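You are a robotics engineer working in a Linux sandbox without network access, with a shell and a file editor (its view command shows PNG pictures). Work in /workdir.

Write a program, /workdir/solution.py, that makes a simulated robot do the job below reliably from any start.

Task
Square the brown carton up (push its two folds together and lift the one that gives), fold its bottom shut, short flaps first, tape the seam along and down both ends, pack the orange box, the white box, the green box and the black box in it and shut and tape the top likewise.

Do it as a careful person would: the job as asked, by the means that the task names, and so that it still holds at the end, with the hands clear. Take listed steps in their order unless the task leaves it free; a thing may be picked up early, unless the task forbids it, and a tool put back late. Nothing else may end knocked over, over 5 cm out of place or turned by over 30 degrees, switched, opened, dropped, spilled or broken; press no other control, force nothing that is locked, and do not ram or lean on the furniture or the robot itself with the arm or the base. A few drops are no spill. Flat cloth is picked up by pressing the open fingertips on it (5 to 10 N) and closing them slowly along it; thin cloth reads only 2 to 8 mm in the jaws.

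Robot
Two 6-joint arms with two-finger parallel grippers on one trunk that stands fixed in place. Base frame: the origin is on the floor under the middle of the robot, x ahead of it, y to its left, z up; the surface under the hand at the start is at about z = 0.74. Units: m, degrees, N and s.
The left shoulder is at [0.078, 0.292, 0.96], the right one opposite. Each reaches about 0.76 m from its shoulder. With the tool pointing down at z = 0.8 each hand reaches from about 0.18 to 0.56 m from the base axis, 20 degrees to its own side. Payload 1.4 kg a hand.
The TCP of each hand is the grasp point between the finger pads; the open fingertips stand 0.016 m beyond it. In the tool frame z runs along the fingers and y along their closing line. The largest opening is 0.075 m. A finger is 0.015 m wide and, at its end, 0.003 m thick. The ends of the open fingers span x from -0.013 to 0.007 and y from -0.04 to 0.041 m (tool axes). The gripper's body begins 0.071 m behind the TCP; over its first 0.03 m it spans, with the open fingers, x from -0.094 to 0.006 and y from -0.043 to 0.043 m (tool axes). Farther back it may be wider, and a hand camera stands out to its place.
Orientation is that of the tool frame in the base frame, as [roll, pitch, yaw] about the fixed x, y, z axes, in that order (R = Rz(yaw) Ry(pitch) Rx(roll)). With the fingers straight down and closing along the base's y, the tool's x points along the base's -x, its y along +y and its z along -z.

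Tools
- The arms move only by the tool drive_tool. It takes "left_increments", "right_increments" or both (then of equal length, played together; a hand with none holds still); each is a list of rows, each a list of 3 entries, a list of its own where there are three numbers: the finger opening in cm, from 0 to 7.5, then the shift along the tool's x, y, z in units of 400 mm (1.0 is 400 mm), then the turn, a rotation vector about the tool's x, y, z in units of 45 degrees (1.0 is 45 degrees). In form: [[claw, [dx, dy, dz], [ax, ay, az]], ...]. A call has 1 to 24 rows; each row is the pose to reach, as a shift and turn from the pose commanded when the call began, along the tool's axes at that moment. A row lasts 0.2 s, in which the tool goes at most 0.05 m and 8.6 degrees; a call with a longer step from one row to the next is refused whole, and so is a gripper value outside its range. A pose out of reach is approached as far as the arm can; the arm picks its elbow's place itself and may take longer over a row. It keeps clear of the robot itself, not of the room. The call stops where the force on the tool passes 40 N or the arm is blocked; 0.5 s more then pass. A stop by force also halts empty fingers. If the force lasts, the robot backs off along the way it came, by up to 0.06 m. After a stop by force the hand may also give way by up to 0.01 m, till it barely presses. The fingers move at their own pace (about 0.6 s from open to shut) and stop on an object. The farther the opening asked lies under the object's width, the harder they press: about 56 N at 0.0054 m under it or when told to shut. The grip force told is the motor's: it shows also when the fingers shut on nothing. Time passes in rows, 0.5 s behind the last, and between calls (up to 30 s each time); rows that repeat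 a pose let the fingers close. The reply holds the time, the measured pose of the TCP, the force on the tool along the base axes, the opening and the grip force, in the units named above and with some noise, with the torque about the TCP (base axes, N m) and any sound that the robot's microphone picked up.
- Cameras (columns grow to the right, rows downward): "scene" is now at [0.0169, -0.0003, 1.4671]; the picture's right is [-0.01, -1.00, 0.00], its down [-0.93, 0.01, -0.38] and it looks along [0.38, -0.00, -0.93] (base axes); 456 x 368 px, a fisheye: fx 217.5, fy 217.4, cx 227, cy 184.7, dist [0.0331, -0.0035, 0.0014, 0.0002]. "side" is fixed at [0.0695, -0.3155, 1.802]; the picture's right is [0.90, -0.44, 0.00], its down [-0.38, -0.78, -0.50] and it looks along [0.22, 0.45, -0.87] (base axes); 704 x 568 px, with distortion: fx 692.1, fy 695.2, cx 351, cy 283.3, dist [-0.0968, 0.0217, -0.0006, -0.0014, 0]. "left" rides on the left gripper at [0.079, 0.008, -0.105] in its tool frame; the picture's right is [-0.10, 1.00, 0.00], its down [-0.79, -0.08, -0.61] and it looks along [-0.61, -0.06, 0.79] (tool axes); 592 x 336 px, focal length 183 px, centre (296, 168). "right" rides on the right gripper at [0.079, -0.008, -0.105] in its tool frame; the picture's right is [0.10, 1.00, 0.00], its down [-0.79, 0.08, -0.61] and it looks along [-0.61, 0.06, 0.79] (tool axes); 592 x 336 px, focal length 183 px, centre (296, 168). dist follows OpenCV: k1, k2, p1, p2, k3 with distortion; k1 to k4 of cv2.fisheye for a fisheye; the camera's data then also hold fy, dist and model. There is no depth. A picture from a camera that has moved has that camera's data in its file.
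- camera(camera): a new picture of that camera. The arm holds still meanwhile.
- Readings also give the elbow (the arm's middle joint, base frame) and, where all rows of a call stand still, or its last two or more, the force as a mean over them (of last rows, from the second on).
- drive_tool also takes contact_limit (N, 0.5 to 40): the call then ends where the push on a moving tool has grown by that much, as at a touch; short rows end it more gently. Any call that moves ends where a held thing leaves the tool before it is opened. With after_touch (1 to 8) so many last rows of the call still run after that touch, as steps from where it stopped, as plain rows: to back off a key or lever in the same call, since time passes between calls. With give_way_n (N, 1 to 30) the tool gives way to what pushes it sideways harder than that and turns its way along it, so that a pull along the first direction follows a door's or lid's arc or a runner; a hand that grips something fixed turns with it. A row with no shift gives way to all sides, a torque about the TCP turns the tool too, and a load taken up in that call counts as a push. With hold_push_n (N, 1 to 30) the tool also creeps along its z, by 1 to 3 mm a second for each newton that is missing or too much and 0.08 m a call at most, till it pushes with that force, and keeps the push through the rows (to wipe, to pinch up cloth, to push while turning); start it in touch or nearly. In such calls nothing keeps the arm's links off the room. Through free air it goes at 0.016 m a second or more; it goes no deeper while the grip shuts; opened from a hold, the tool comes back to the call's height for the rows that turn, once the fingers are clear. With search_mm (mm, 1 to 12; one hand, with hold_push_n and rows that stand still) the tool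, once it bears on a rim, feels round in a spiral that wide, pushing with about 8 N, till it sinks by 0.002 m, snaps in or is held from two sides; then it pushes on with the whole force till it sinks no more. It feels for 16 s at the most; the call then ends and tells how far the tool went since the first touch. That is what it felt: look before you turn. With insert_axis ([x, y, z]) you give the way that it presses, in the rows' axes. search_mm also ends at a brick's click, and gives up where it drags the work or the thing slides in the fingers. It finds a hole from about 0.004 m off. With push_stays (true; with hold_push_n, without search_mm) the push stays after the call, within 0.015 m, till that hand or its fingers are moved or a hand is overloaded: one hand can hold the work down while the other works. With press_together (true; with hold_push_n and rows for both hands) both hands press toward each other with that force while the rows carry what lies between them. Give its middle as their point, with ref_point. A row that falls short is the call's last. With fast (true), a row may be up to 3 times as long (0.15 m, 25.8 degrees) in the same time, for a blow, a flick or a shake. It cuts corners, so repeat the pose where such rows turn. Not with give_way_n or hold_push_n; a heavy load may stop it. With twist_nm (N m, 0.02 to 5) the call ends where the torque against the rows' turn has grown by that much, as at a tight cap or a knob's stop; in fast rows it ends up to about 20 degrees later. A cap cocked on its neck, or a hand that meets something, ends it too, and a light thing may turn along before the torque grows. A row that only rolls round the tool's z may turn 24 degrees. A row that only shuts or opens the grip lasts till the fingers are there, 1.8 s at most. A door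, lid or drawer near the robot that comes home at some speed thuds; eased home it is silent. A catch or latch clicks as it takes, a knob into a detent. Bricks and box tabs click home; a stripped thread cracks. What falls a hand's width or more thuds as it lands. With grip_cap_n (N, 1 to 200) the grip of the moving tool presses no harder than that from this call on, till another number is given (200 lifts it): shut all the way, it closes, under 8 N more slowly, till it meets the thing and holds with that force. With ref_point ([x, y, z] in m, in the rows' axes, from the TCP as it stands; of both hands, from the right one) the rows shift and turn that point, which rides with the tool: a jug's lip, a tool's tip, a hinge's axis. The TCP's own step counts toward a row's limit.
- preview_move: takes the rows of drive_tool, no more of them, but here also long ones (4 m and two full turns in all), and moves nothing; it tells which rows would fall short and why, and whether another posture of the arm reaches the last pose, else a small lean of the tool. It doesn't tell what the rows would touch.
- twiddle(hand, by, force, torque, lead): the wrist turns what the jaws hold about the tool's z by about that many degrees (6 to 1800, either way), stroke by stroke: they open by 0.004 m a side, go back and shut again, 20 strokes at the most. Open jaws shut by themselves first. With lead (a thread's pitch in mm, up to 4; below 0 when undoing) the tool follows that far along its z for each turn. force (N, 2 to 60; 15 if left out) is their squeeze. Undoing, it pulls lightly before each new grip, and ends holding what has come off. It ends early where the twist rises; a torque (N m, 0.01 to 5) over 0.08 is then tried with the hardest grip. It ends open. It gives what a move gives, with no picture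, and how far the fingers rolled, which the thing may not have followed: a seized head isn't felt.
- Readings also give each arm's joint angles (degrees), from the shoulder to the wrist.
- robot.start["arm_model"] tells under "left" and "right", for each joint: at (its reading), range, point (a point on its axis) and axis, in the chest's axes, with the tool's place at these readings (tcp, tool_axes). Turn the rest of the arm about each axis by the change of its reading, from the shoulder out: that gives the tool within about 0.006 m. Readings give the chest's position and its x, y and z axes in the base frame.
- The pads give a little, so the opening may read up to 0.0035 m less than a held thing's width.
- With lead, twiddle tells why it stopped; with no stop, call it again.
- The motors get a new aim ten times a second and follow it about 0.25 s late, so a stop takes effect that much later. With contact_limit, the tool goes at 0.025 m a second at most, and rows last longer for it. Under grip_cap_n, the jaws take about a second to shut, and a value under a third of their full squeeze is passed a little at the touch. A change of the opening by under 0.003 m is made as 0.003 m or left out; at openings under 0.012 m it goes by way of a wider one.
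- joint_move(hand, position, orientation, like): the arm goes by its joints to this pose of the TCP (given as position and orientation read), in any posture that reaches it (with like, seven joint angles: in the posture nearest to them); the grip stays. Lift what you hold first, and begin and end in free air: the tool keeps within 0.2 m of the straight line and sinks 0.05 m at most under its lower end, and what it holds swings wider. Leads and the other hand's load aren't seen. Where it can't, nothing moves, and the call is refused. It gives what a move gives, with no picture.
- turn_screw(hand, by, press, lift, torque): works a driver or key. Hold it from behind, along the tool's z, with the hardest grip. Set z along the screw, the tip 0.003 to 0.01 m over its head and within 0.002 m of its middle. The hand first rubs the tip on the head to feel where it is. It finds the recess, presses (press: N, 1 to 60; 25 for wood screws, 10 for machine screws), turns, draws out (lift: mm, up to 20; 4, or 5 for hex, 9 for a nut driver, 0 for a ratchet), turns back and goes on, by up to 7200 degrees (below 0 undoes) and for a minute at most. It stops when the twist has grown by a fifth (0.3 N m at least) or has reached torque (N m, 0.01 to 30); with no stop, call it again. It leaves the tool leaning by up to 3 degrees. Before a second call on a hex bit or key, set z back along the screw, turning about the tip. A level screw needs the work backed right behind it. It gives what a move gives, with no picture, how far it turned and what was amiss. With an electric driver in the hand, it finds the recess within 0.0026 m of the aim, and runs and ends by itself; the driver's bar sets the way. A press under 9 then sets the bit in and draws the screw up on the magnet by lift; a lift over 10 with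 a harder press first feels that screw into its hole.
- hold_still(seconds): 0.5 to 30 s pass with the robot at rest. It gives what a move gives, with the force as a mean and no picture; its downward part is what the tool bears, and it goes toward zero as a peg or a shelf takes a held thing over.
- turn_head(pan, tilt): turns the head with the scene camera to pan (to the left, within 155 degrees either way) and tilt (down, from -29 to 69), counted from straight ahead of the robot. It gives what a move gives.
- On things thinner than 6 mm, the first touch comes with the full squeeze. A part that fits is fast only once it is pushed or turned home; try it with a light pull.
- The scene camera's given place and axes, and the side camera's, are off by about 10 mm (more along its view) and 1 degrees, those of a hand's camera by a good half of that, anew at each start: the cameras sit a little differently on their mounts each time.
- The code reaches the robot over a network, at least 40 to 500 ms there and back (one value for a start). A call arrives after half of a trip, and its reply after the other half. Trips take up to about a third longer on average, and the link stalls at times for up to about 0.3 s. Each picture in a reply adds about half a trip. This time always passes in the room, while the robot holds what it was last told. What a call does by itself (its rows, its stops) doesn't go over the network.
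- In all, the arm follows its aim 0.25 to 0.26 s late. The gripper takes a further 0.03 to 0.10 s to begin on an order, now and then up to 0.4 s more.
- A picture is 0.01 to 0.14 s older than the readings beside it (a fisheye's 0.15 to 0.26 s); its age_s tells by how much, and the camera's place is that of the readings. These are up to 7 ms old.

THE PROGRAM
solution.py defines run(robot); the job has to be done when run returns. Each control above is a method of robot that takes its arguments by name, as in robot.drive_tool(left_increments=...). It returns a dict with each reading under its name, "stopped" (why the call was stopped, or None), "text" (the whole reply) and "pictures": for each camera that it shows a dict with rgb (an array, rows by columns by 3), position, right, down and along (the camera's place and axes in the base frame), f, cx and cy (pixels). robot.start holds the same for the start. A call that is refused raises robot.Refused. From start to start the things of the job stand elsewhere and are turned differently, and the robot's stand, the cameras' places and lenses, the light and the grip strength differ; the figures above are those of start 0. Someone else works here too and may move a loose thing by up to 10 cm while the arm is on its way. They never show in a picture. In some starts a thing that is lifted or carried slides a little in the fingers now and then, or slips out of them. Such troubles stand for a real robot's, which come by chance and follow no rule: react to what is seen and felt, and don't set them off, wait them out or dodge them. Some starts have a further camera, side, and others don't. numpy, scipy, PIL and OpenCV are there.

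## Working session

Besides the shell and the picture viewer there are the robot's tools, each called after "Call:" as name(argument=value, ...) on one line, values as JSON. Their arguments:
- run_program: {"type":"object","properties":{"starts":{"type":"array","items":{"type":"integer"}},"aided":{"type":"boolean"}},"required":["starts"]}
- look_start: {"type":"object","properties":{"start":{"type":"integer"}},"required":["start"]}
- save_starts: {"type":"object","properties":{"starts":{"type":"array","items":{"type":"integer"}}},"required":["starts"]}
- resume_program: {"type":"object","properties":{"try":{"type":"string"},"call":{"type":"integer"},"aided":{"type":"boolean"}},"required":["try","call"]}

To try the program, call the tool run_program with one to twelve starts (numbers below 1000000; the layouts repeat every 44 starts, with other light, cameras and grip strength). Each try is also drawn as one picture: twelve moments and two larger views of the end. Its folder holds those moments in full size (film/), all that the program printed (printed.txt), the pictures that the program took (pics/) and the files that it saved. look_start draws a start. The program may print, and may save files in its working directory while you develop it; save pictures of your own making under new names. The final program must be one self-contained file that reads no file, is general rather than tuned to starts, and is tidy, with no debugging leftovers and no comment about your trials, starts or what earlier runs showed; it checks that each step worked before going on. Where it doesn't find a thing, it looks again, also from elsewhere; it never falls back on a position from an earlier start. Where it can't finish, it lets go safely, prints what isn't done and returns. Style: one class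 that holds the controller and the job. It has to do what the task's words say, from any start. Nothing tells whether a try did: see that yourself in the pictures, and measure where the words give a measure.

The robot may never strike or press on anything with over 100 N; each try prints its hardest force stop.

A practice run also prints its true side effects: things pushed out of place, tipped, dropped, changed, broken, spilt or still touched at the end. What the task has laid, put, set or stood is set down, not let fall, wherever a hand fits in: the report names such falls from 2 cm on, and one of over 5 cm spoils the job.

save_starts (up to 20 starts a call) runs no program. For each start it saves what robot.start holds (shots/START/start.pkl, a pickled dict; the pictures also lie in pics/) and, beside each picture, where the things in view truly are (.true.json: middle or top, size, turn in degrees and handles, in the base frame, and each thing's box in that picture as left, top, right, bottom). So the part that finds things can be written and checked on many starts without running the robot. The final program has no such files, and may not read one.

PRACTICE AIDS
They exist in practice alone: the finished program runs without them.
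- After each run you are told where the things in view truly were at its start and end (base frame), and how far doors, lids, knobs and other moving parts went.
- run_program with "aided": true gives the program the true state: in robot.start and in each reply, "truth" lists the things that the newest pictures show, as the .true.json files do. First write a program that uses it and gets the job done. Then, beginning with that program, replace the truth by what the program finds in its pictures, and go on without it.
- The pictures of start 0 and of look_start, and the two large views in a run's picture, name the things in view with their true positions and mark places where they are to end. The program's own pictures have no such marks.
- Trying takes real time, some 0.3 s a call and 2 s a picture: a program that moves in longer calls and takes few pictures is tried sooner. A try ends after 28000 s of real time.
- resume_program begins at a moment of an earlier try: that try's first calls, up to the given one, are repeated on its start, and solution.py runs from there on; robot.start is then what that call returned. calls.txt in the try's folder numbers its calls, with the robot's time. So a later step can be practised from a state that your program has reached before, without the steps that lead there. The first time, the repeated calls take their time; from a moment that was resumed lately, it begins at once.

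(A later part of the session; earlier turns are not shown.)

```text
truly, at the end (base frame, m): brown carton middle [0.35, -0.014, 0.787], turned 23.0 degrees; orange box middle [0.324, -0.109, 0.764], turned 113.0 degrees; brown carton inside top [0.375, -0.076, 0.748], turned 23.0 degrees; white box middle [0.389, -0.088, 0.76], turned -68.0 degrees; green box middle [0.315, -0.109, 0.798], turned 114.0 degrees; black box middle [0.377, -0.085, 0.794], turned -68.0 degrees; roll hub middle [0.29, 0.455, 0.756], turned -90.0 degrees; clamp disc middle [0.3, 0.595, 0.747], turned -90.0 degrees; white guide roller middle [0.405, 0.435, 0.762], turned -90.0 degrees; guard film roll middle [0.29, 0.735, 0.755], turned -90.0 degrees; black guide roller middle [0.47, 0.435, 0.762], turned -90.0 degrees; brake washer middle [0.405, 0.755, 0.744], turned -90.0 degrees; red tape gun middle [0.421, 0.287, 0.769], turned 10.0 degrees
truly, parts that move: brown carton back wall turns from 90 (shut) to 0 (open) degrees: 178 at the start, 45 to 178 on the way, 91.8 at the end; brown carton back bottom flap turns from 90 (shut) to 0 (open) degrees: 0 at the start, -21.5 to 90.7 on the way, 90 at the end; brown carton left bottom flap turns from 90 (shut) to 0 (open) degrees: 0 at the start, 0 to 167.3 on the way, 89.7 at the end; brown carton back top flap turns from 90 (shut) to 0 (open) degrees: 0 at the start, -1.4 to 90.4 on the way, 90.3 at the end; brown carton left wall turns from 90 (shut) to 0 (open) degrees: 2 at the start, 2 to 135 on the way, 88.2 at the end; brown carton front bottom flap turns from 90 (shut) to 0 (open) degrees: 0 at the start, -1.5 to 90.7 on the way, 90 at the end; brown carton left top flap turns from 90 (shut) to 0 (open) degrees: 0 at the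 start, 0 to 104.6 on the way, 89.9 at the end; brown carton front top flap turns from 90 (shut) to 0 (open) degrees: 0 at the start, -0.7 to 91 on the way, 90.2 at the end
The carton is packed, and shut and taped at both ends.

start 2004: the program ran to its end; ended at 1118 s after 673 calls; force stops 0; side effects: none; picture: runs/108_start2004/film.png
truly, at the start (base frame, m): orange box middle [0.626, -0.074, 0.757], turned -42.0 degrees; brown carton inside top [0.339, 0.105, 0.808], turned -93.0 degrees; white box middle [0.566, 0.025, 0.757], turned 27.0 degrees; green box middle [0.561, 0.131, 0.757], turned -73.0 degrees; black box middle [0.578, 0.241, 0.757], turned -85.0 degrees; brown carton left bottom flap middle [0.306, 0.136, 0.748], turned to 0.0 degrees (shut 90.0, open 0.0); brown carton left wall middle [0.38, 0.133, 0.748], turned to 2.0 degrees (shut 90.0, open 0.0); brown carton front bottom flap middle [0.3, 0.106, 0.742], turned to 0.0 degrees (shut 90.0, open 0.0); red tape gun middle [0.437, 0.377, 0.769], turned 3.0 degrees; brown carton left top flap middle [0.455, 0.129, 0.748], turned to 0.0 degrees (shut 90.0, open 0.0); brown carton front top flap middle [0.458, 0.099, 0.742], turned to 0.0 degrees (shut 90.0, open 0.0); blue case middle [0.55, -0.272, 0.761], turned -90.0 degrees; brown carton back bottom flap middle [0.294, -0.023, 0.75], turned to 0.0 degrees (shut 90.0, open 0.0); brown carton back wall middle [0.373, -0.027, 0.75], turned to 178.0 degrees (shut 90.0, open 0.0); white guide roller middle [0.405, 0.535, 0.762], turned -90.0 degrees; brown carton right bottom flap middle [0.297, -0.054, 0.744], turned to -0.0 degrees (shut 90.0, open 0.0)
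truly, at the end (base frame, m): brown carton middle [0.346, 0.015, 0.787], turned 22.0 degrees; orange box middle [0.318, -0.076, 0.764], turned 113.0 degrees; brown carton inside top [0.371, -0.047, 0.748], turned 22.0 degrees; white box middle [0.38, -0.048, 0.762], turned 110.0 degrees; green box middle [0.311, -0.077, 0.798], turned 113.0 degrees; black box middle [0.368, -0.052, 0.795], turned 111.0 degrees; roll hub middle [0.29, 0.555, 0.756], turned -90.0 degrees; white guide roller middle [0.405, 0.535, 0.762], turned -90.0 degrees; clamp disc middle [0.3, 0.695, 0.747], turned -90.0 degrees; black guide roller middle [0.47, 0.535, 0.762], turned -90.0 degrees; red tape gun middle [0.44, 0.375, 0.769], turned 4.0 degrees; guard film roll middle [0.29, 0.835, 0.755], turned -90.0 degrees
truly, parts that move: brown carton left bottom flap turns from 90 (shut) to 0 (open) degrees: 0 at the start, 0 to 166.7 on the way, 89.7 at the end; brown carton left wall turns from 90 (shut) to 0 (open) degrees: 2 at the start, 2 to 135 on the way, 87 at the end; brown carton front bottom flap turns from 90 (shut) to 0 (open) degrees: 0 at the start, 0 to 90.6 on the way, 90 at the end; brown carton left top flap turns from 90 (shut) to 0 (open) degrees: 0 at the start, 0 to 103.8 on the way, 89.8 at the end; brown carton front top flap turns from 90 (shut) to 0 (open) degrees: 0 at the start, -0.1 to 90.8 on the way, 90.1 at the end; brown carton back bottom flap turns from 90 (shut) to 0 (open) degrees: 0 at the start, -22 to 90.6 on the way, 90 at the end; brown carton back wall turns from 90 (shut) to 0 (open) degrees: 178 at the start, 45 to 178 on the way, 93 at the end; brown carton right bottom flap turns from 90 (shut) to 0 (open) degrees: -0 at the start, -0 to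 164.8 on the way, 89.7 at the end
The carton is packed, and shut and taped at both ends.

start 2005: the program ran to its end; ended at 1311 s after 783 calls; force stops 1, the hardest at 40 N; side effects: none; picture: runs/108_start2005/film.png
truly, at the start (base frame, m): orange box middle [0.578, -0.147, 0.757], turned 147.0 degrees; brown carton inside top [0.274, 0.052, 0.808], turned -64.0 degrees; white box middle [0.486, -0.22, 0.757], turned -78.0 degrees; green box middle [0.528, 0.017, 0.757], turned 68.0 degrees; black box middle [0.619, 0.1, 0.757], turned -70.0 degrees; brown carton left wall middle [0.296, 0.097, 0.748], turned to 2.0 degrees (shut 90.0, open 0.0); brown carton left top flap middle [0.363, 0.13, 0.748], turned to 0.0 degrees (shut 90.0, open 0.0); brown carton back bottom flap middle [0.295, -0.082, 0.75], turned to 0.0 degrees (shut 90.0, open 0.0); brown carton front top flap middle [0.38, 0.104, 0.742], turned to 0.0 degrees (shut 90.0, open 0.0); brown carton left bottom flap middle [0.229, 0.064, 0.748], turned to 0.0 degrees (shut 90.0, open 0.0); brown carton back wall middle [0.366, -0.047, 0.75], turned to 178.0 degrees (shut 90.0, open 0.0); brown carton front bottom flap middle [0.238, 0.035, 0.742], turned to 0.0 degrees (shut 90.0, open 0.0); brown carton back top flap middle [0.437, -0.013, 0.75], turned to 0.0 degrees (shut 90.0, open 0.0); red tape gun middle [0.39, 0.29, 0.769], turned 7.0 degrees; blue case middle [0.55, -0.372, 0.761], turned -90.0 degrees; white guide roller middle [0.405, 0.435, 0.762], turned -90.0 degrees
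truly, at the end (base frame, m): brown carton middle [0.352, -0.008, 0.787], turned 18.0 degrees; orange box middle [0.311, -0.097, 0.764], turned -72.0 degrees; brown carton inside top [0.372, -0.072, 0.748], turned 18.0 degrees; green box middle [0.311, -0.101, 0.798], turned 110.0 degrees; black box middle [0.371, -0.081, 0.794], turned -72.0 degrees; roll hub middle [0.29, 0.455, 0.756], turned -90.0 degrees; clamp disc middle [0.3, 0.595, 0.747], turned -90.0 degrees; white guide roller middle [0.405, 0.435, 0.762], turned -90.0 degrees; guard film roll middle [0.29, 0.735, 0.755], turned -90.0 degrees; black guide roller middle [0.47, 0.435, 0.762], turned -90.0 degrees; red tape gun middle [0.393, 0.289, 0.769], turned 9.0 degrees; brake washer middle [0.405, 0.755, 0.744], turned -90.0 degrees
truly, parts that move: brown carton left wall turns from 90 (shut) to 0 (open) degrees: 2 at the start, 2 to 135 on the way, 87.1 at the end; brown carton left top flap turns from 90 (shut) to 0 (open) degrees: 0 at the start, 0 to 104.3 on the way, 89.9 at the end; brown carton back bottom flap turns from 90 (shut) to 0 (open) degrees: 0 at the start, -20.4 to 90.5 on the way, 90 at the end; brown carton front top flap turns from 90 (shut) to 0 (open) degrees: 0 at the start, 0 to 90.8 on the way, 90.2 at the end; brown carton left bottom flap turns from 90 (shut) to 0 (open) degrees: 0 at the start, 0 to 166.3 on the way, 89.7 at the end; brown carton back wall turns from 90 (shut) to 0 (open) degrees: 178 at the start, 45 to 178 on the way, 92.9 at the end; brown carton front bottom flap turns from 90 (shut) to 0 (open) degrees: 0 at the start, -1.5 to 90.7 on the way, 90 at the end; brown carton back top flap turns from 90 (shut) to 0 (open) degrees: 0 at the start,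 -0.1 to 90 on the way, 89.8 at the end
The carton is packed, and shut and taped at both ends.

start 2006: the program ran to its end; ended at 1182 s after 697 calls; force stops 0; side effects: none; picture: runs/108_start2006/film.png
truly, at the start (base frame, m): brown carton middle [0.373, 0.078, 0.742], turned -89.0 degrees; orange box middle [0.62, -0.148, 0.757], turned 109.0 degrees; brown carton inside top [0.333, 0.078, 0.808], turned -89.0 degrees; white box middle [0.574, 0.067, 0.757], turned -93.0 degrees; green box middle [0.615, 0.157, 0.757], turned -96.0 degrees; black box middle [0.54, 0.18, 0.757], turned -93.0 degrees; red tape gun middle [0.409, 0.329, 0.769], turned 10.0 degrees; brown carton left bottom flap middle [0.298, 0.108, 0.748], turned to 0.0 degrees (shut 90.0, open 0.0); brown carton left wall middle [0.373, 0.109, 0.748], turned to 2.0 degrees (shut 90.0, open 0.0); brown carton front bottom flap middle [0.294, 0.078, 0.742], turned to 0.0 degrees (shut 90.0, open 0.0); brown carton back bottom flap middle [0.295, -0.052, 0.75], turned to 0.0 degrees (shut 90.0, open 0.0); brown carton left top flap middle [0.447, 0.109, 0.748], turned to 0.0 degrees (shut 90.0, open 0.0); brown carton back wall middle [0.374, -0.051, 0.75], turned to 178.0 degrees (shut 90.0, open 0.0); brown carton front top flap middle [0.452, 0.079, 0.742], turned to 0.0 degrees (shut 90.0, open 0.0); brown carton back top flap middle [0.453, -0.051, 0.75], turned to 0.0 degrees (shut 90.0, open 0.0); white guide roller middle [0.405, 0.485, 0.762], turned -90.0 degrees
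truly, at the end (base frame, m): brown carton middle [0.348, 0.011, 0.787], turned 23.0 degrees; orange box middle [0.316, -0.084, 0.764], turned 112.0 degrees; brown carton inside top [0.373, -0.05, 0.748], turned 23.0 degrees; white box middle [0.386, -0.059, 0.76], turned -68.0 degrees; green box middle [0.313, -0.084, 0.798], turned -66.0 degrees; black box middle [0.374, -0.059, 0.794], turned -68.0 degrees; roll hub middle [0.29, 0.505, 0.756], turned -90.0 degrees; clamp disc middle [0.3, 0.645, 0.747], turned -90.0 degrees; white guide roller middle [0.405, 0.485, 0.762], turned -90.0 degrees; guard film roll middle [0.29, 0.785, 0.755], turned -90.0 degrees; black guide roller middle [0.47, 0.485, 0.762], turned -90.0 degrees; red tape gun middle [0.412, 0.329, 0.769], turned 11.0 degrees
truly, parts that move: brown carton left bottom flap turns from 90 (shut) to 0 (open) degrees: 0 at the start, 0 to 166.3 on the way, 89.7 at the end; brown carton left wall turns from 90 (shut) to 0 (open) degrees: 2 at the start, 2 to 135 on the way, 88.2 at the end; brown carton front bottom flap turns from 90 (shut) to 0 (open) degrees: 0 at the start, 0 to 90.7 on the way, 90 at the end; brown carton back bottom flap turns from 90 (shut) to 0 (open) degrees: 0 at the start, -21 to 90.6 on the way, 90 at the end; brown carton left top flap turns from 90 (shut) to 0 (open) degrees: 0 at the start, 0 to 104.4 on the way, 89.8 at the end; brown carton back wall turns from 90 (shut) to 0 (open) degrees: 178 at the start, 45 to 178 on the way, 91.8 at the end; brown carton front top flap turns from 90 (shut) to 0 (open) degrees: 0 at the start, -0.6 to 91 on the way, 90.1 at the end; brown carton back top flap turns from 90 (shut) to 0 (open) degrees: 0 at the start, 0 to 90.4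 on the way, 89.3 at the end
The carton is packed, and shut and taped at both ends.

start 2007: the program ran to its end; ended at 1151 s after 695 calls; force stops 0; side effects: none; picture: runs/108_start2007/film.png
truly, at the start (base frame, m): orange box middle [0.68, 0.083, 0.757], turned 77.0 degrees; brown carton inside top [0.371, 0.127, 0.808], turned -86.0 degrees; white box middle [0.538, -0.133, 0.757], turned -160.0 degrees; green box middle [0.612, -0.031, 0.757], turned -80.0 degrees; black box middle [0.622, 0.184, 0.757], turned 84.0 degrees; brown carton back bottom flap middle [0.34, -0.006, 0.75], turned to 0.0 degrees (shut 90.0, open 0.0); brown carton back wall middle [0.419, 0.0, 0.75], turned to 178.0 degrees (shut 90.0, open 0.0); brown carton left bottom flap middle [0.334, 0.154, 0.748], turned to 0.0 degrees (shut 90.0, open 0.0); brown carton left wall middle [0.408, 0.159, 0.748], turned to 2.0 degrees (shut 90.0, open 0.0); brown carton back top flap middle [0.497, 0.005, 0.75], turned to 0.0 degrees (shut 90.0, open 0.0); brown carton front bottom flap middle [0.332, 0.124, 0.742], turned to 0.0 degrees (shut 90.0, open 0.0); brown carton left top flap middle [0.483, 0.164, 0.748], turned to 0.0 degrees (shut 90.0, open 0.0); brown carton front top flap middle [0.489, 0.134, 0.742], turned to 0.0 degrees (shut 90.0, open 0.0); roll hub middle [0.39, 0.505, 0.756], turned -90.0 degrees; red tape gun middle [0.586, 0.325, 0.769], turned -2.0 degrees; white guide roller middle [0.505, 0.485, 0.762], turned -90.0 degrees
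truly, at the end (base frame, m): brown carton middle [0.365, 0.019, 0.787], turned 24.0 degrees; orange box middle [0.337, -0.073, 0.764], turned -67.0 degrees; brown carton inside top [0.392, -0.042, 0.748], turned 24.0 degrees; white box middle [0.403, -0.046, 0.76], turned -67.0 degrees; green box middle [0.333, -0.076, 0.798], turned 116.0 degrees; black box middle [0.392, -0.049, 0.794], turned -66.0 degrees; roll hub middle [0.39, 0.505, 0.756], turned -90.0 degrees; clamp disc middle [0.4, 0.645, 0.747], turned -90.0 degrees; white guide roller middle [0.505, 0.485, 0.762], turned -90.0 degrees; guard film roll middle [0.39, 0.785, 0.755], turned -90.0 degrees
truly, parts that move: brown carton back bottom flap turns from 90 (shut) to 0 (open) degrees: 0 at the start, -27.8 to 90.5 on the way, 90 at the end; brown carton back wall turns from 90 (shut) to 0 (open) degrees: 178 at the start, 45 to 178 on the way, 92.7 at the end; brown carton left bottom flap turns from 90 (shut) to 0 (open) degrees: 0 at the start, 0 to 166.4 on the way, 89.7 at the end; brown carton left wall turns from 90 (shut) to 0 (open) degrees: 2 at the start, 2 to 135 on the way, 87.3 at the end; brown carton back top flap turns from 90 (shut) to 0 (open) degrees: 0 at the start, 0 to 90.4 on the way, 88.7 at the end; brown carton front bottom flap turns from 90 (shut) to 0 (open) degrees: 0 at the start, -1.5 to 90.6 on the way, 90 at the end; brown carton left top flap turns from 90 (shut) to 0 (open) degrees: 0 at the start, 0 to 104.4 on the way, 89.8 at the end; brown carton front top flap turns from 90 (shut) to 0 (open) degrees: 0 at the start, -0.1 to 90.8 on the way, 90.2 at the end
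The carton is packed, and shut and taped at both ends.

start 2008: the program ran to its end; ended at 1339 s after 713 calls; force stops 0; side effects: none; picture: runs/108_start2008/film.png
truly, at the start (base frame, m): orange box middle [0.529, -0.215, 0.757], turned -55.0 degrees; brown carton inside top [0.402, 0.058, 0.808], turned -110.0 degrees; white box middle [0.606, -0.104, 0.757], turned -39.0 degrees; green box middle [0.725, -0.193, 0.757], turned -75.0 degrees; black box middle [0.679, 0.151, 0.757], turned 8.0 degrees; brown carton back wall middle [0.395, -0.078, 0.75], turned to 178.0 degrees (shut 90.0, open 0.0); brown carton back bottom flap middle [0.32, -0.051, 0.75], turned to 0.0 degrees (shut 90.0, open 0.0); brown carton back top flap middle [0.469, -0.105, 0.75], turned to 0.0 degrees (shut 90.0, open 0.0); brown carton left bottom flap middle [0.379, 0.098, 0.748], turned to 0.0 degrees (shut 90.0, open 0.0); brown carton front bottom flap middle [0.365, 0.071, 0.742], turned to 0.0 degrees (shut 90.0, open 0.0); brown carton left wall middle [0.449, 0.073, 0.748], turned to 2.0 degrees (shut 90.0, open 0.0); brown carton front top flap middle [0.513, 0.018, 0.742], turned to 0.0 degrees (shut 90.0, open 0.0); brown carton left top flap middle [0.519, 0.047, 0.748], turned to 0.0 degrees (shut 90.0, open 0.0); red tape gun middle [0.492, 0.292, 0.769], turned 13.0 degrees; blue case middle [0.65, -0.372, 0.761], turned -90.0 degrees; roll hub middle [0.39, 0.455, 0.756], turned -90.0 degrees
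truly, at the end (base frame, m): brown carton middle [0.346, -0.015, 0.787], turned 23.0 degrees; orange box middle [0.323, -0.11, 0.764], turned 115.0 degrees; brown carton inside top [0.372, -0.076, 0.748], turned 23.0 degrees; white box middle [0.386, -0.08, 0.762], turned 112.0 degrees; green box middle [0.314, -0.109, 0.798], turned -65.0 degrees; black box middle [0.374, -0.084, 0.795], turned 113.0 degrees; roll hub middle [0.39, 0.455, 0.756], turned -90.0 degrees; clamp disc middle [0.4, 0.595, 0.747], turned -90.0 degrees; guard film roll middle [0.39, 0.735, 0.755], turned -90.0 degrees; white guide roller middle [0.505, 0.435, 0.762], turned -90.0 degrees
truly, parts that move: brown carton back wall turns from 90 (shut) to 0 (open) degrees: 178 at the start, 45 to 178 on the way, 93 at the end; brown carton back bottom flap turns from 90 (shut) to 0 (open) degrees: 0 at the start, -21.9 to 90.6 on the way, 90 at the end; brown carton back top flap turns from 90 (shut) to 0 (open) degrees: 0 at the start, -0.1 to 90.4 on the way, 90.3 at the end; brown carton left bottom flap turns from 90 (shut) to 0 (open) degrees: 0 at the start, 0 to 166.7 on the way, 89.7 at the end; brown carton front bottom flap turns from 90 (shut) to 0 (open) degrees: 0 at the start, -0.6 to 90.6 on the way, 90 at the end; brown carton left wall turns from 90 (shut) to 0 (open) degrees: 2 at the start, 2 to 135 on the way, 87 at the end; brown carton front top flap turns from 90 (shut) to 0 (open) degrees: 0 at the start, -1.5 to 90.8 on the way, 90.2 at the end; brown carton left top flap turns from 90 (shut) to 0 (open) degrees: 0 at the start, 0 to 104.2 on the way, 89.9 at the end
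The carton is packed, and shut and taped at both ends.

start 2009: the program ran to its end; ended at 1282 s after 646 calls; force stops 0; side effects: none; picture: runs/108_start2009/film.png
truly, at the start (base frame, m): orange box middle [0.623, -0.148, 0.757], turned 96.0 degrees; brown carton inside top [0.407, 0.116, 0.808], turned -69.0 degrees; white box middle [0.522, -0.157, 0.757], turned -122.0 degrees; green box middle [0.699, 0.01, 0.757], turned 171.0 degrees; black box middle [0.721, 0.099, 0.757], turned -102.0 degrees; brown carton left bottom flap middle [0.363, 0.132, 0.748], turned to 0.0 degrees (shut 90.0, open 0.0); brown carton front bottom flap middle [0.37, 0.102, 0.742], turned to 0.0 degrees (shut 90.0, open 0.0); brown carton left wall middle [0.433, 0.158, 0.748], turned to 2.0 degrees (shut 90.0, open 0.0); brown carton back bottom flap middle [0.416, -0.019, 0.75], turned to 0.0 degrees (shut 90.0, open 0.0); brown carton left top flap middle [0.503, 0.185, 0.748], turned to 0.0 degrees (shut 90.0, open 0.0); brown carton front top flap middle [0.518, 0.158, 0.742], turned to 0.0 degrees (shut 90.0, open 0.0); brown carton back wall middle [0.49, 0.009, 0.75], turned to 178.0 degrees (shut 90.0, open 0.0); brown carton right bottom flap middle [0.431, -0.046, 0.744], turned to -0.0 degrees (shut 90.0, open 0.0); brown carton right wall middle [0.501, -0.02, 0.744], turned to 2.0 degrees (shut 90.0, open 0.0); brown carton back top flap middle [0.564, 0.036, 0.75], turned to 0.0 degrees (shut 90.0, open 0.0); red tape gun middle [0.489, 0.333, 0.769], turned 6.0 degrees
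truly, at the end (base frame, m): brown carton middle [0.354, 0.013, 0.787], turned 26.0 degrees; orange box middle [0.336, -0.084, 0.764], turned -62.0 degrees; brown carton inside top [0.383, -0.047, 0.748], turned 26.0 degrees; white box middle [0.395, -0.052, 0.76], turned -64.0 degrees; green box middle [0.326, -0.083, 0.798], turned -62.0 degrees; black box middle [0.385, -0.057, 0.794], turned 115.0 degrees; roll hub middle [0.39, 0.505, 0.756], turned -90.0 degrees; clamp disc middle [0.4, 0.645, 0.747], turned -90.0 degrees; white guide roller middle [0.505, 0.485, 0.762], turned -90.0 degrees; guard film roll middle [0.39, 0.785, 0.755], turned -90.0 degrees
truly, parts that move: brown carton left bottom flap turns from 90 (shut) to 0 (open) degrees: 0 at the start, 0 to 165.6 on the way, 89.7 at the end; brown carton front bottom flap turns from 90 (shut) to 0 (open) degrees: 0 at the start, 0 to 90.6 on the way, 90 at the end; brown carton left wall turns from 90 (shut) to 0 (open) degrees: 2 at the start, 2 to 135 on the way, 87.1 at the end; brown carton back bottom flap turns from 90 (shut) to 0 (open) degrees: 0 at the start, -20.1 to 90.6 on the way, 90 at the end; brown carton left top flap turns from 90 (shut) to 0 (open) degrees: 0 at the start, 0 to 104.5 on the way, 89.8 at the end; brown carton front top flap turns from 90 (shut) to 0 (open) degrees: 0 at the start, -0.1 to 90.8 on the way, 90.1 at the end; brown carton back wall turns from 90 (shut) to 0 (open) degrees: 178 at the start, 45 to 178 on the way, 92.9 at the end; brown carton right bottom flap turns from 90 (shut) to 0 (open) degrees: -0 at the start, -0 to 163.9 on the way, 92.4 at the end
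The carton is packed, and shut and taped at both ends.

start 2010: the program ran to its end; ended at 1201 s after 742 calls; force stops 0; side effects: none; picture: runs/108_start2010/film.png
truly, at the start (base frame, m): orange box middle [0.619, -0.042, 0.757], turned -55.0 degrees; brown carton inside top [0.354, 0.123, 0.808], turned -90.0 degrees; white box middle [0.403, -0.163, 0.757], turned 158.0 degrees; green box middle [0.549, 0.124, 0.757], turned -111.0 degrees; black box middle [0.666, 0.231, 0.757], turned 104.0 degrees; brown carton back bottom flap middle [0.315, -0.007, 0.75], turned to 0.0 degrees (shut 90.0, open 0.0); brown carton back wall middle [0.394, -0.007, 0.75], turned to 178.0 degrees (shut 90.0, open 0.0); brown carton back top flap middle [0.473, -0.007, 0.75], turned to 0.0 degrees (shut 90.0, open 0.0); brown carton left bottom flap middle [0.319, 0.153, 0.748], turned to 0.0 degrees (shut 90.0, open 0.0); brown carton front bottom flap middle [0.315, 0.123, 0.742], turned to 0.0 degrees (shut 90.0, open 0.0); brown carton left wall middle [0.394, 0.153, 0.748], turned to 2.0 degrees (shut 90.0, open 0.0); brown carton front top flap middle [0.473, 0.123, 0.742], turned to 0.0 degrees (shut 90.0, open 0.0); brown carton left top flap middle [0.469, 0.153, 0.748], turned to 0.0 degrees (shut 90.0, open 0.0); red tape gun middle [0.434, 0.343, 0.769], turned 5.0 degrees; blue case middle [0.6, -0.322, 0.761], turned -90.0 degrees
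truly, at the end (base frame, m): brown carton middle [0.348, 0.013, 0.787], turned 23.0 degrees; orange box middle [0.324, -0.084, 0.764], turned 111.0 degrees; brown carton inside top [0.375, -0.048, 0.748], turned 23.0 degrees; white box middle [0.386, -0.061, 0.761], turned -68.0 degrees; green box middle [0.315, -0.087, 0.798], turned 109.0 degrees; black box middle [0.492, -0.544, 0.757], turned -179.0 degrees; roll hub middle [0.34, 0.505, 0.756], turned -90.0 degrees; clamp disc middle [0.35, 0.645, 0.747], turned -90.0 degrees; white guide roller middle [0.455, 0.485, 0.762], turned -90.0 degrees; guard film roll middle [0.34, 0.785, 0.755], turned -90.0 degrees
truly, parts that move: brown carton back bottom flap turns from 90 (shut) to 0 (open) degrees: 0 at the start, -22.9 to 90.7 on the way, 90.1 at the end; brown carton back wall turns from 90 (shut) to 0 (open) degrees: 178 at the start, 45 to 178 on the way, 88.9 at the end; brown carton back top flap turns from 90 (shut) to 0 (open) degrees: 0 at the start, -0.2 to 8.5 on the way, -0.2 at the end; brown carton left bottom flap turns from 90 (shut) to 0 (open) degrees: 0 at the start, 0 to 165.4 on the way, 90 at the end; brown carton front bottom flap turns from 90 (shut) to 0 (open) degrees: 0 at the start, 0 to 90.7 on the way, 90.3 at the end; brown carton left wall turns from 90 (shut) to 0 (open) degrees: 2 at the start, 2 to 135 on the way, 91.1 at the end; brown carton front top flap turns from 90 (shut) to 0 (open) degrees: 0 at the start, -0.1 to 5.1 on the way, 0.8 at the end; brown carton left top flap turns from 90 (shut) to 0 (open) degrees: 0 at the start, 0 to 3.8 on the way, 1.3 at the end
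Stopped, as the black box was missed. Not done: packing the black box, folding the top shut, taping the top, putting the tape gun back.

start 2011: the program ran to its end; ended at 1345 s after 768 calls; force stops 0; side effects: none; picture: runs/108_start2011/film.png
truly, at the start (base frame, m): orange box middle [0.671, -0.114, 0.757], turned -3.0 degrees; brown carton inside top [0.353, 0.045, 0.808], turned -62.0 degrees; white box middle [0.637, -0.019, 0.757], turned -3.0 degrees; green box middle [0.612, 0.092, 0.757], turned 115.0 degrees; black box middle [0.558, 0.23, 0.757], turned 38.0 degrees; brown carton left bottom flap middle [0.308, 0.055, 0.748], turned to 0.0 degrees (shut 90.0, open 0.0); brown carton left wall middle [0.374, 0.09, 0.748], turned to 2.0 degrees (shut 90.0, open 0.0); brown carton front bottom flap middle [0.319, 0.026, 0.742], turned to 0.0 degrees (shut 90.0, open 0.0); brown carton left top flap middle [0.44, 0.125, 0.748], turned to 0.0 degrees (shut 90.0, open 0.0); brown carton front top flap middle [0.458, 0.1, 0.742], turned to 0.0 degrees (shut 90.0, open 0.0); brown carton back wall middle [0.449, -0.051, 0.75], turned to 178.0 degrees (shut 90.0, open 0.0); brown carton back bottom flap middle [0.38, -0.088, 0.75], turned to 0.0 degrees (shut 90.0, open 0.0); brown carton back top flap middle [0.519, -0.014, 0.75], turned to 0.0 degrees (shut 90.0, open 0.0); brown carton right bottom flap middle [0.397, -0.113, 0.744], turned to -0.0 degrees (shut 90.0, open 0.0); red tape gun middle [0.515, 0.376, 0.769], turned 7.0 degrees; blue case middle [0.6, -0.272, 0.761], turned -90.0 degrees
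truly, at the end (base frame, m): brown carton middle [0.345, 0.009, 0.787], turned 22.0 degrees; orange box middle [0.32, -0.085, 0.764], turned 114.0 degrees; brown carton inside top [0.371, -0.053, 0.748], turned 22.0 degrees; white box middle [0.382, -0.057, 0.762], turned -68.0 degrees; green box middle [0.313, -0.089, 0.798], turned -66.0 degrees; black box middle [0.373, -0.062, 0.796], turned 113.0 degrees; roll hub middle [0.34, 0.555, 0.756], turned -90.0 degrees; clamp disc middle [0.35, 0.695, 0.747], turned -90.0 degrees; white guide roller middle [0.455, 0.535, 0.762], turned -90.0 degrees; black guide roller middle [0.52, 0.535, 0.762], turned -90.0 degrees; guard film roll middle [0.34, 0.835, 0.755], turned -90.0 degrees
truly, parts that move: brown carton left bottom flap turns from 90 (shut) to 0 (open) degrees: 0 at the start, 0 to 166.5 on the way, 89.7 at the end; brown carton left wall turns from 90 (shut) to 0 (open) degrees: 2 at the start, 2 to 135 on the way, 87.2 at the end; brown carton front bottom flap turns from 90 (shut) to 0 (open) degrees: 0 at the start, 0 to 90.6 on the way, 90 at the end; brown carton left top flap turns from 90 (shut) to 0 (open) degrees: 0 at the start, 0 to 104.3 on the way, 89.9 at the end; brown carton front top flap turns from 90 (shut) to 0 (open) degrees: 0 at the start, -0.1 to 90.8 on the way, 90.2 at the end; brown carton back wall turns from 90 (shut) to 0 (open) degrees: 178 at the start, 45 to 178 on the way, 92.8 at the end; brown carton back bottom flap turns from 90 (shut) to 0 (open) degrees: 0 at the start, -20.3 to 90.5 on the way, 90 at the end; brown carton back top flap turns from 90 (shut) to 0 (open) degrees: 0 at the start, 0 to 90.4 on the way, 90.3 at the end
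The carton is packed, and shut and taped at both ends.
```

```bash
cd /workdir; cmp solution.py /tmp/final_108.py && echo same; ls runs/108_start2010; cat runs/108_start2010/printed.txt; tail -60 runs/108_start2010/calls.txt; ls runs/108_start2010/pics | tail -30
```

```text
same
calls.txt
film
film.png
pics
printed.txt
solution.py
Stopped, as the black box was missed. Not done: packing the black box, folding the top shut, taping the top, putting the tape gun back.
683 1125.6 s drive_tool
684 1126.5 s drive_tool
685 1127.3 s joint_move
686 1128.2 s joint_move
687 1133.0 s drive_tool
688 1135.0 s drive_tool
689 1135.1 s camera
690 1135.5 s camera
691 1139.0 s drive_tool
692 1139.1 s camera
693 1140.1 s drive_tool
694 1140.9 s drive_tool
695 1141.7 s drive_tool
696 1142.7 s drive_tool
697 1143.5 s drive_tool
698 1144.3 s drive_tool
699 1145.2 s drive_tool
700 1146.0 s drive_tool
701 1146.8 s drive_tool
702 1147.6 s drive_tool
703 1148.4 s joint_move
704 1149.2 s joint_move
705 1152.2 s drive_tool
706 1154.2 s drive_tool
707 1154.3 s camera
708 1154.7 s camera
709 1160.2 s drive_tool
710 1160.3 s camera
711 1161.3 s drive_tool
712 1162.2 s drive_tool
713 1163.0 s drive_tool
714 1163.8 s drive_tool
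715 1164.6 s drive_tool
716 1165.6 s drive_tool
717 1166.4 s drive_tool
718 1167.2 s drive_tool
719 1168.0 s drive_tool
720 1168.9 s drive_tool
721 1169.8 s joint_move
722 1170.6 s joint_move
723 1175.4 s drive_tool
724 1177.4 s drive_tool
725 1177.5 s camera
726 1177.9 s camera
727 1183.3 s drive_tool
728 1183.5 s camera
729 1184.5 s drive_tool
730 1185.3 s drive_tool
731 1186.1 s drive_tool
732 1186.9 s drive_tool
733 1187.8 s drive_tool
734 1188.6 s drive_tool
735 1189.4 s drive_tool
736 1190.2 s drive_tool
737 1191.0 s drive_tool
738 1192.0 s drive_tool
739 1192.8 s joint_move
740 1193.6 s joint_move
741 1198.4 s drive_tool
742 1200.5 s drive_tool
692_scene.json
692_scene.png
693_scene.json
693_scene.png
695_right.json
695_right.png
710_scene.json
710_scene.png
711_scene.json
711_scene.png
713_right.json
713_right.png
728_scene.json
728_scene.png
729_scene.json
729_scene.png
731_right.json
731_right.png
746_scene.json
746_scene.png
747_scene.json
747_scene.png
749_right.json
749_right.png
764_scene.json
764_scene.png
765_scene.json
765_scene.png
767_right.json
767_right.png
```

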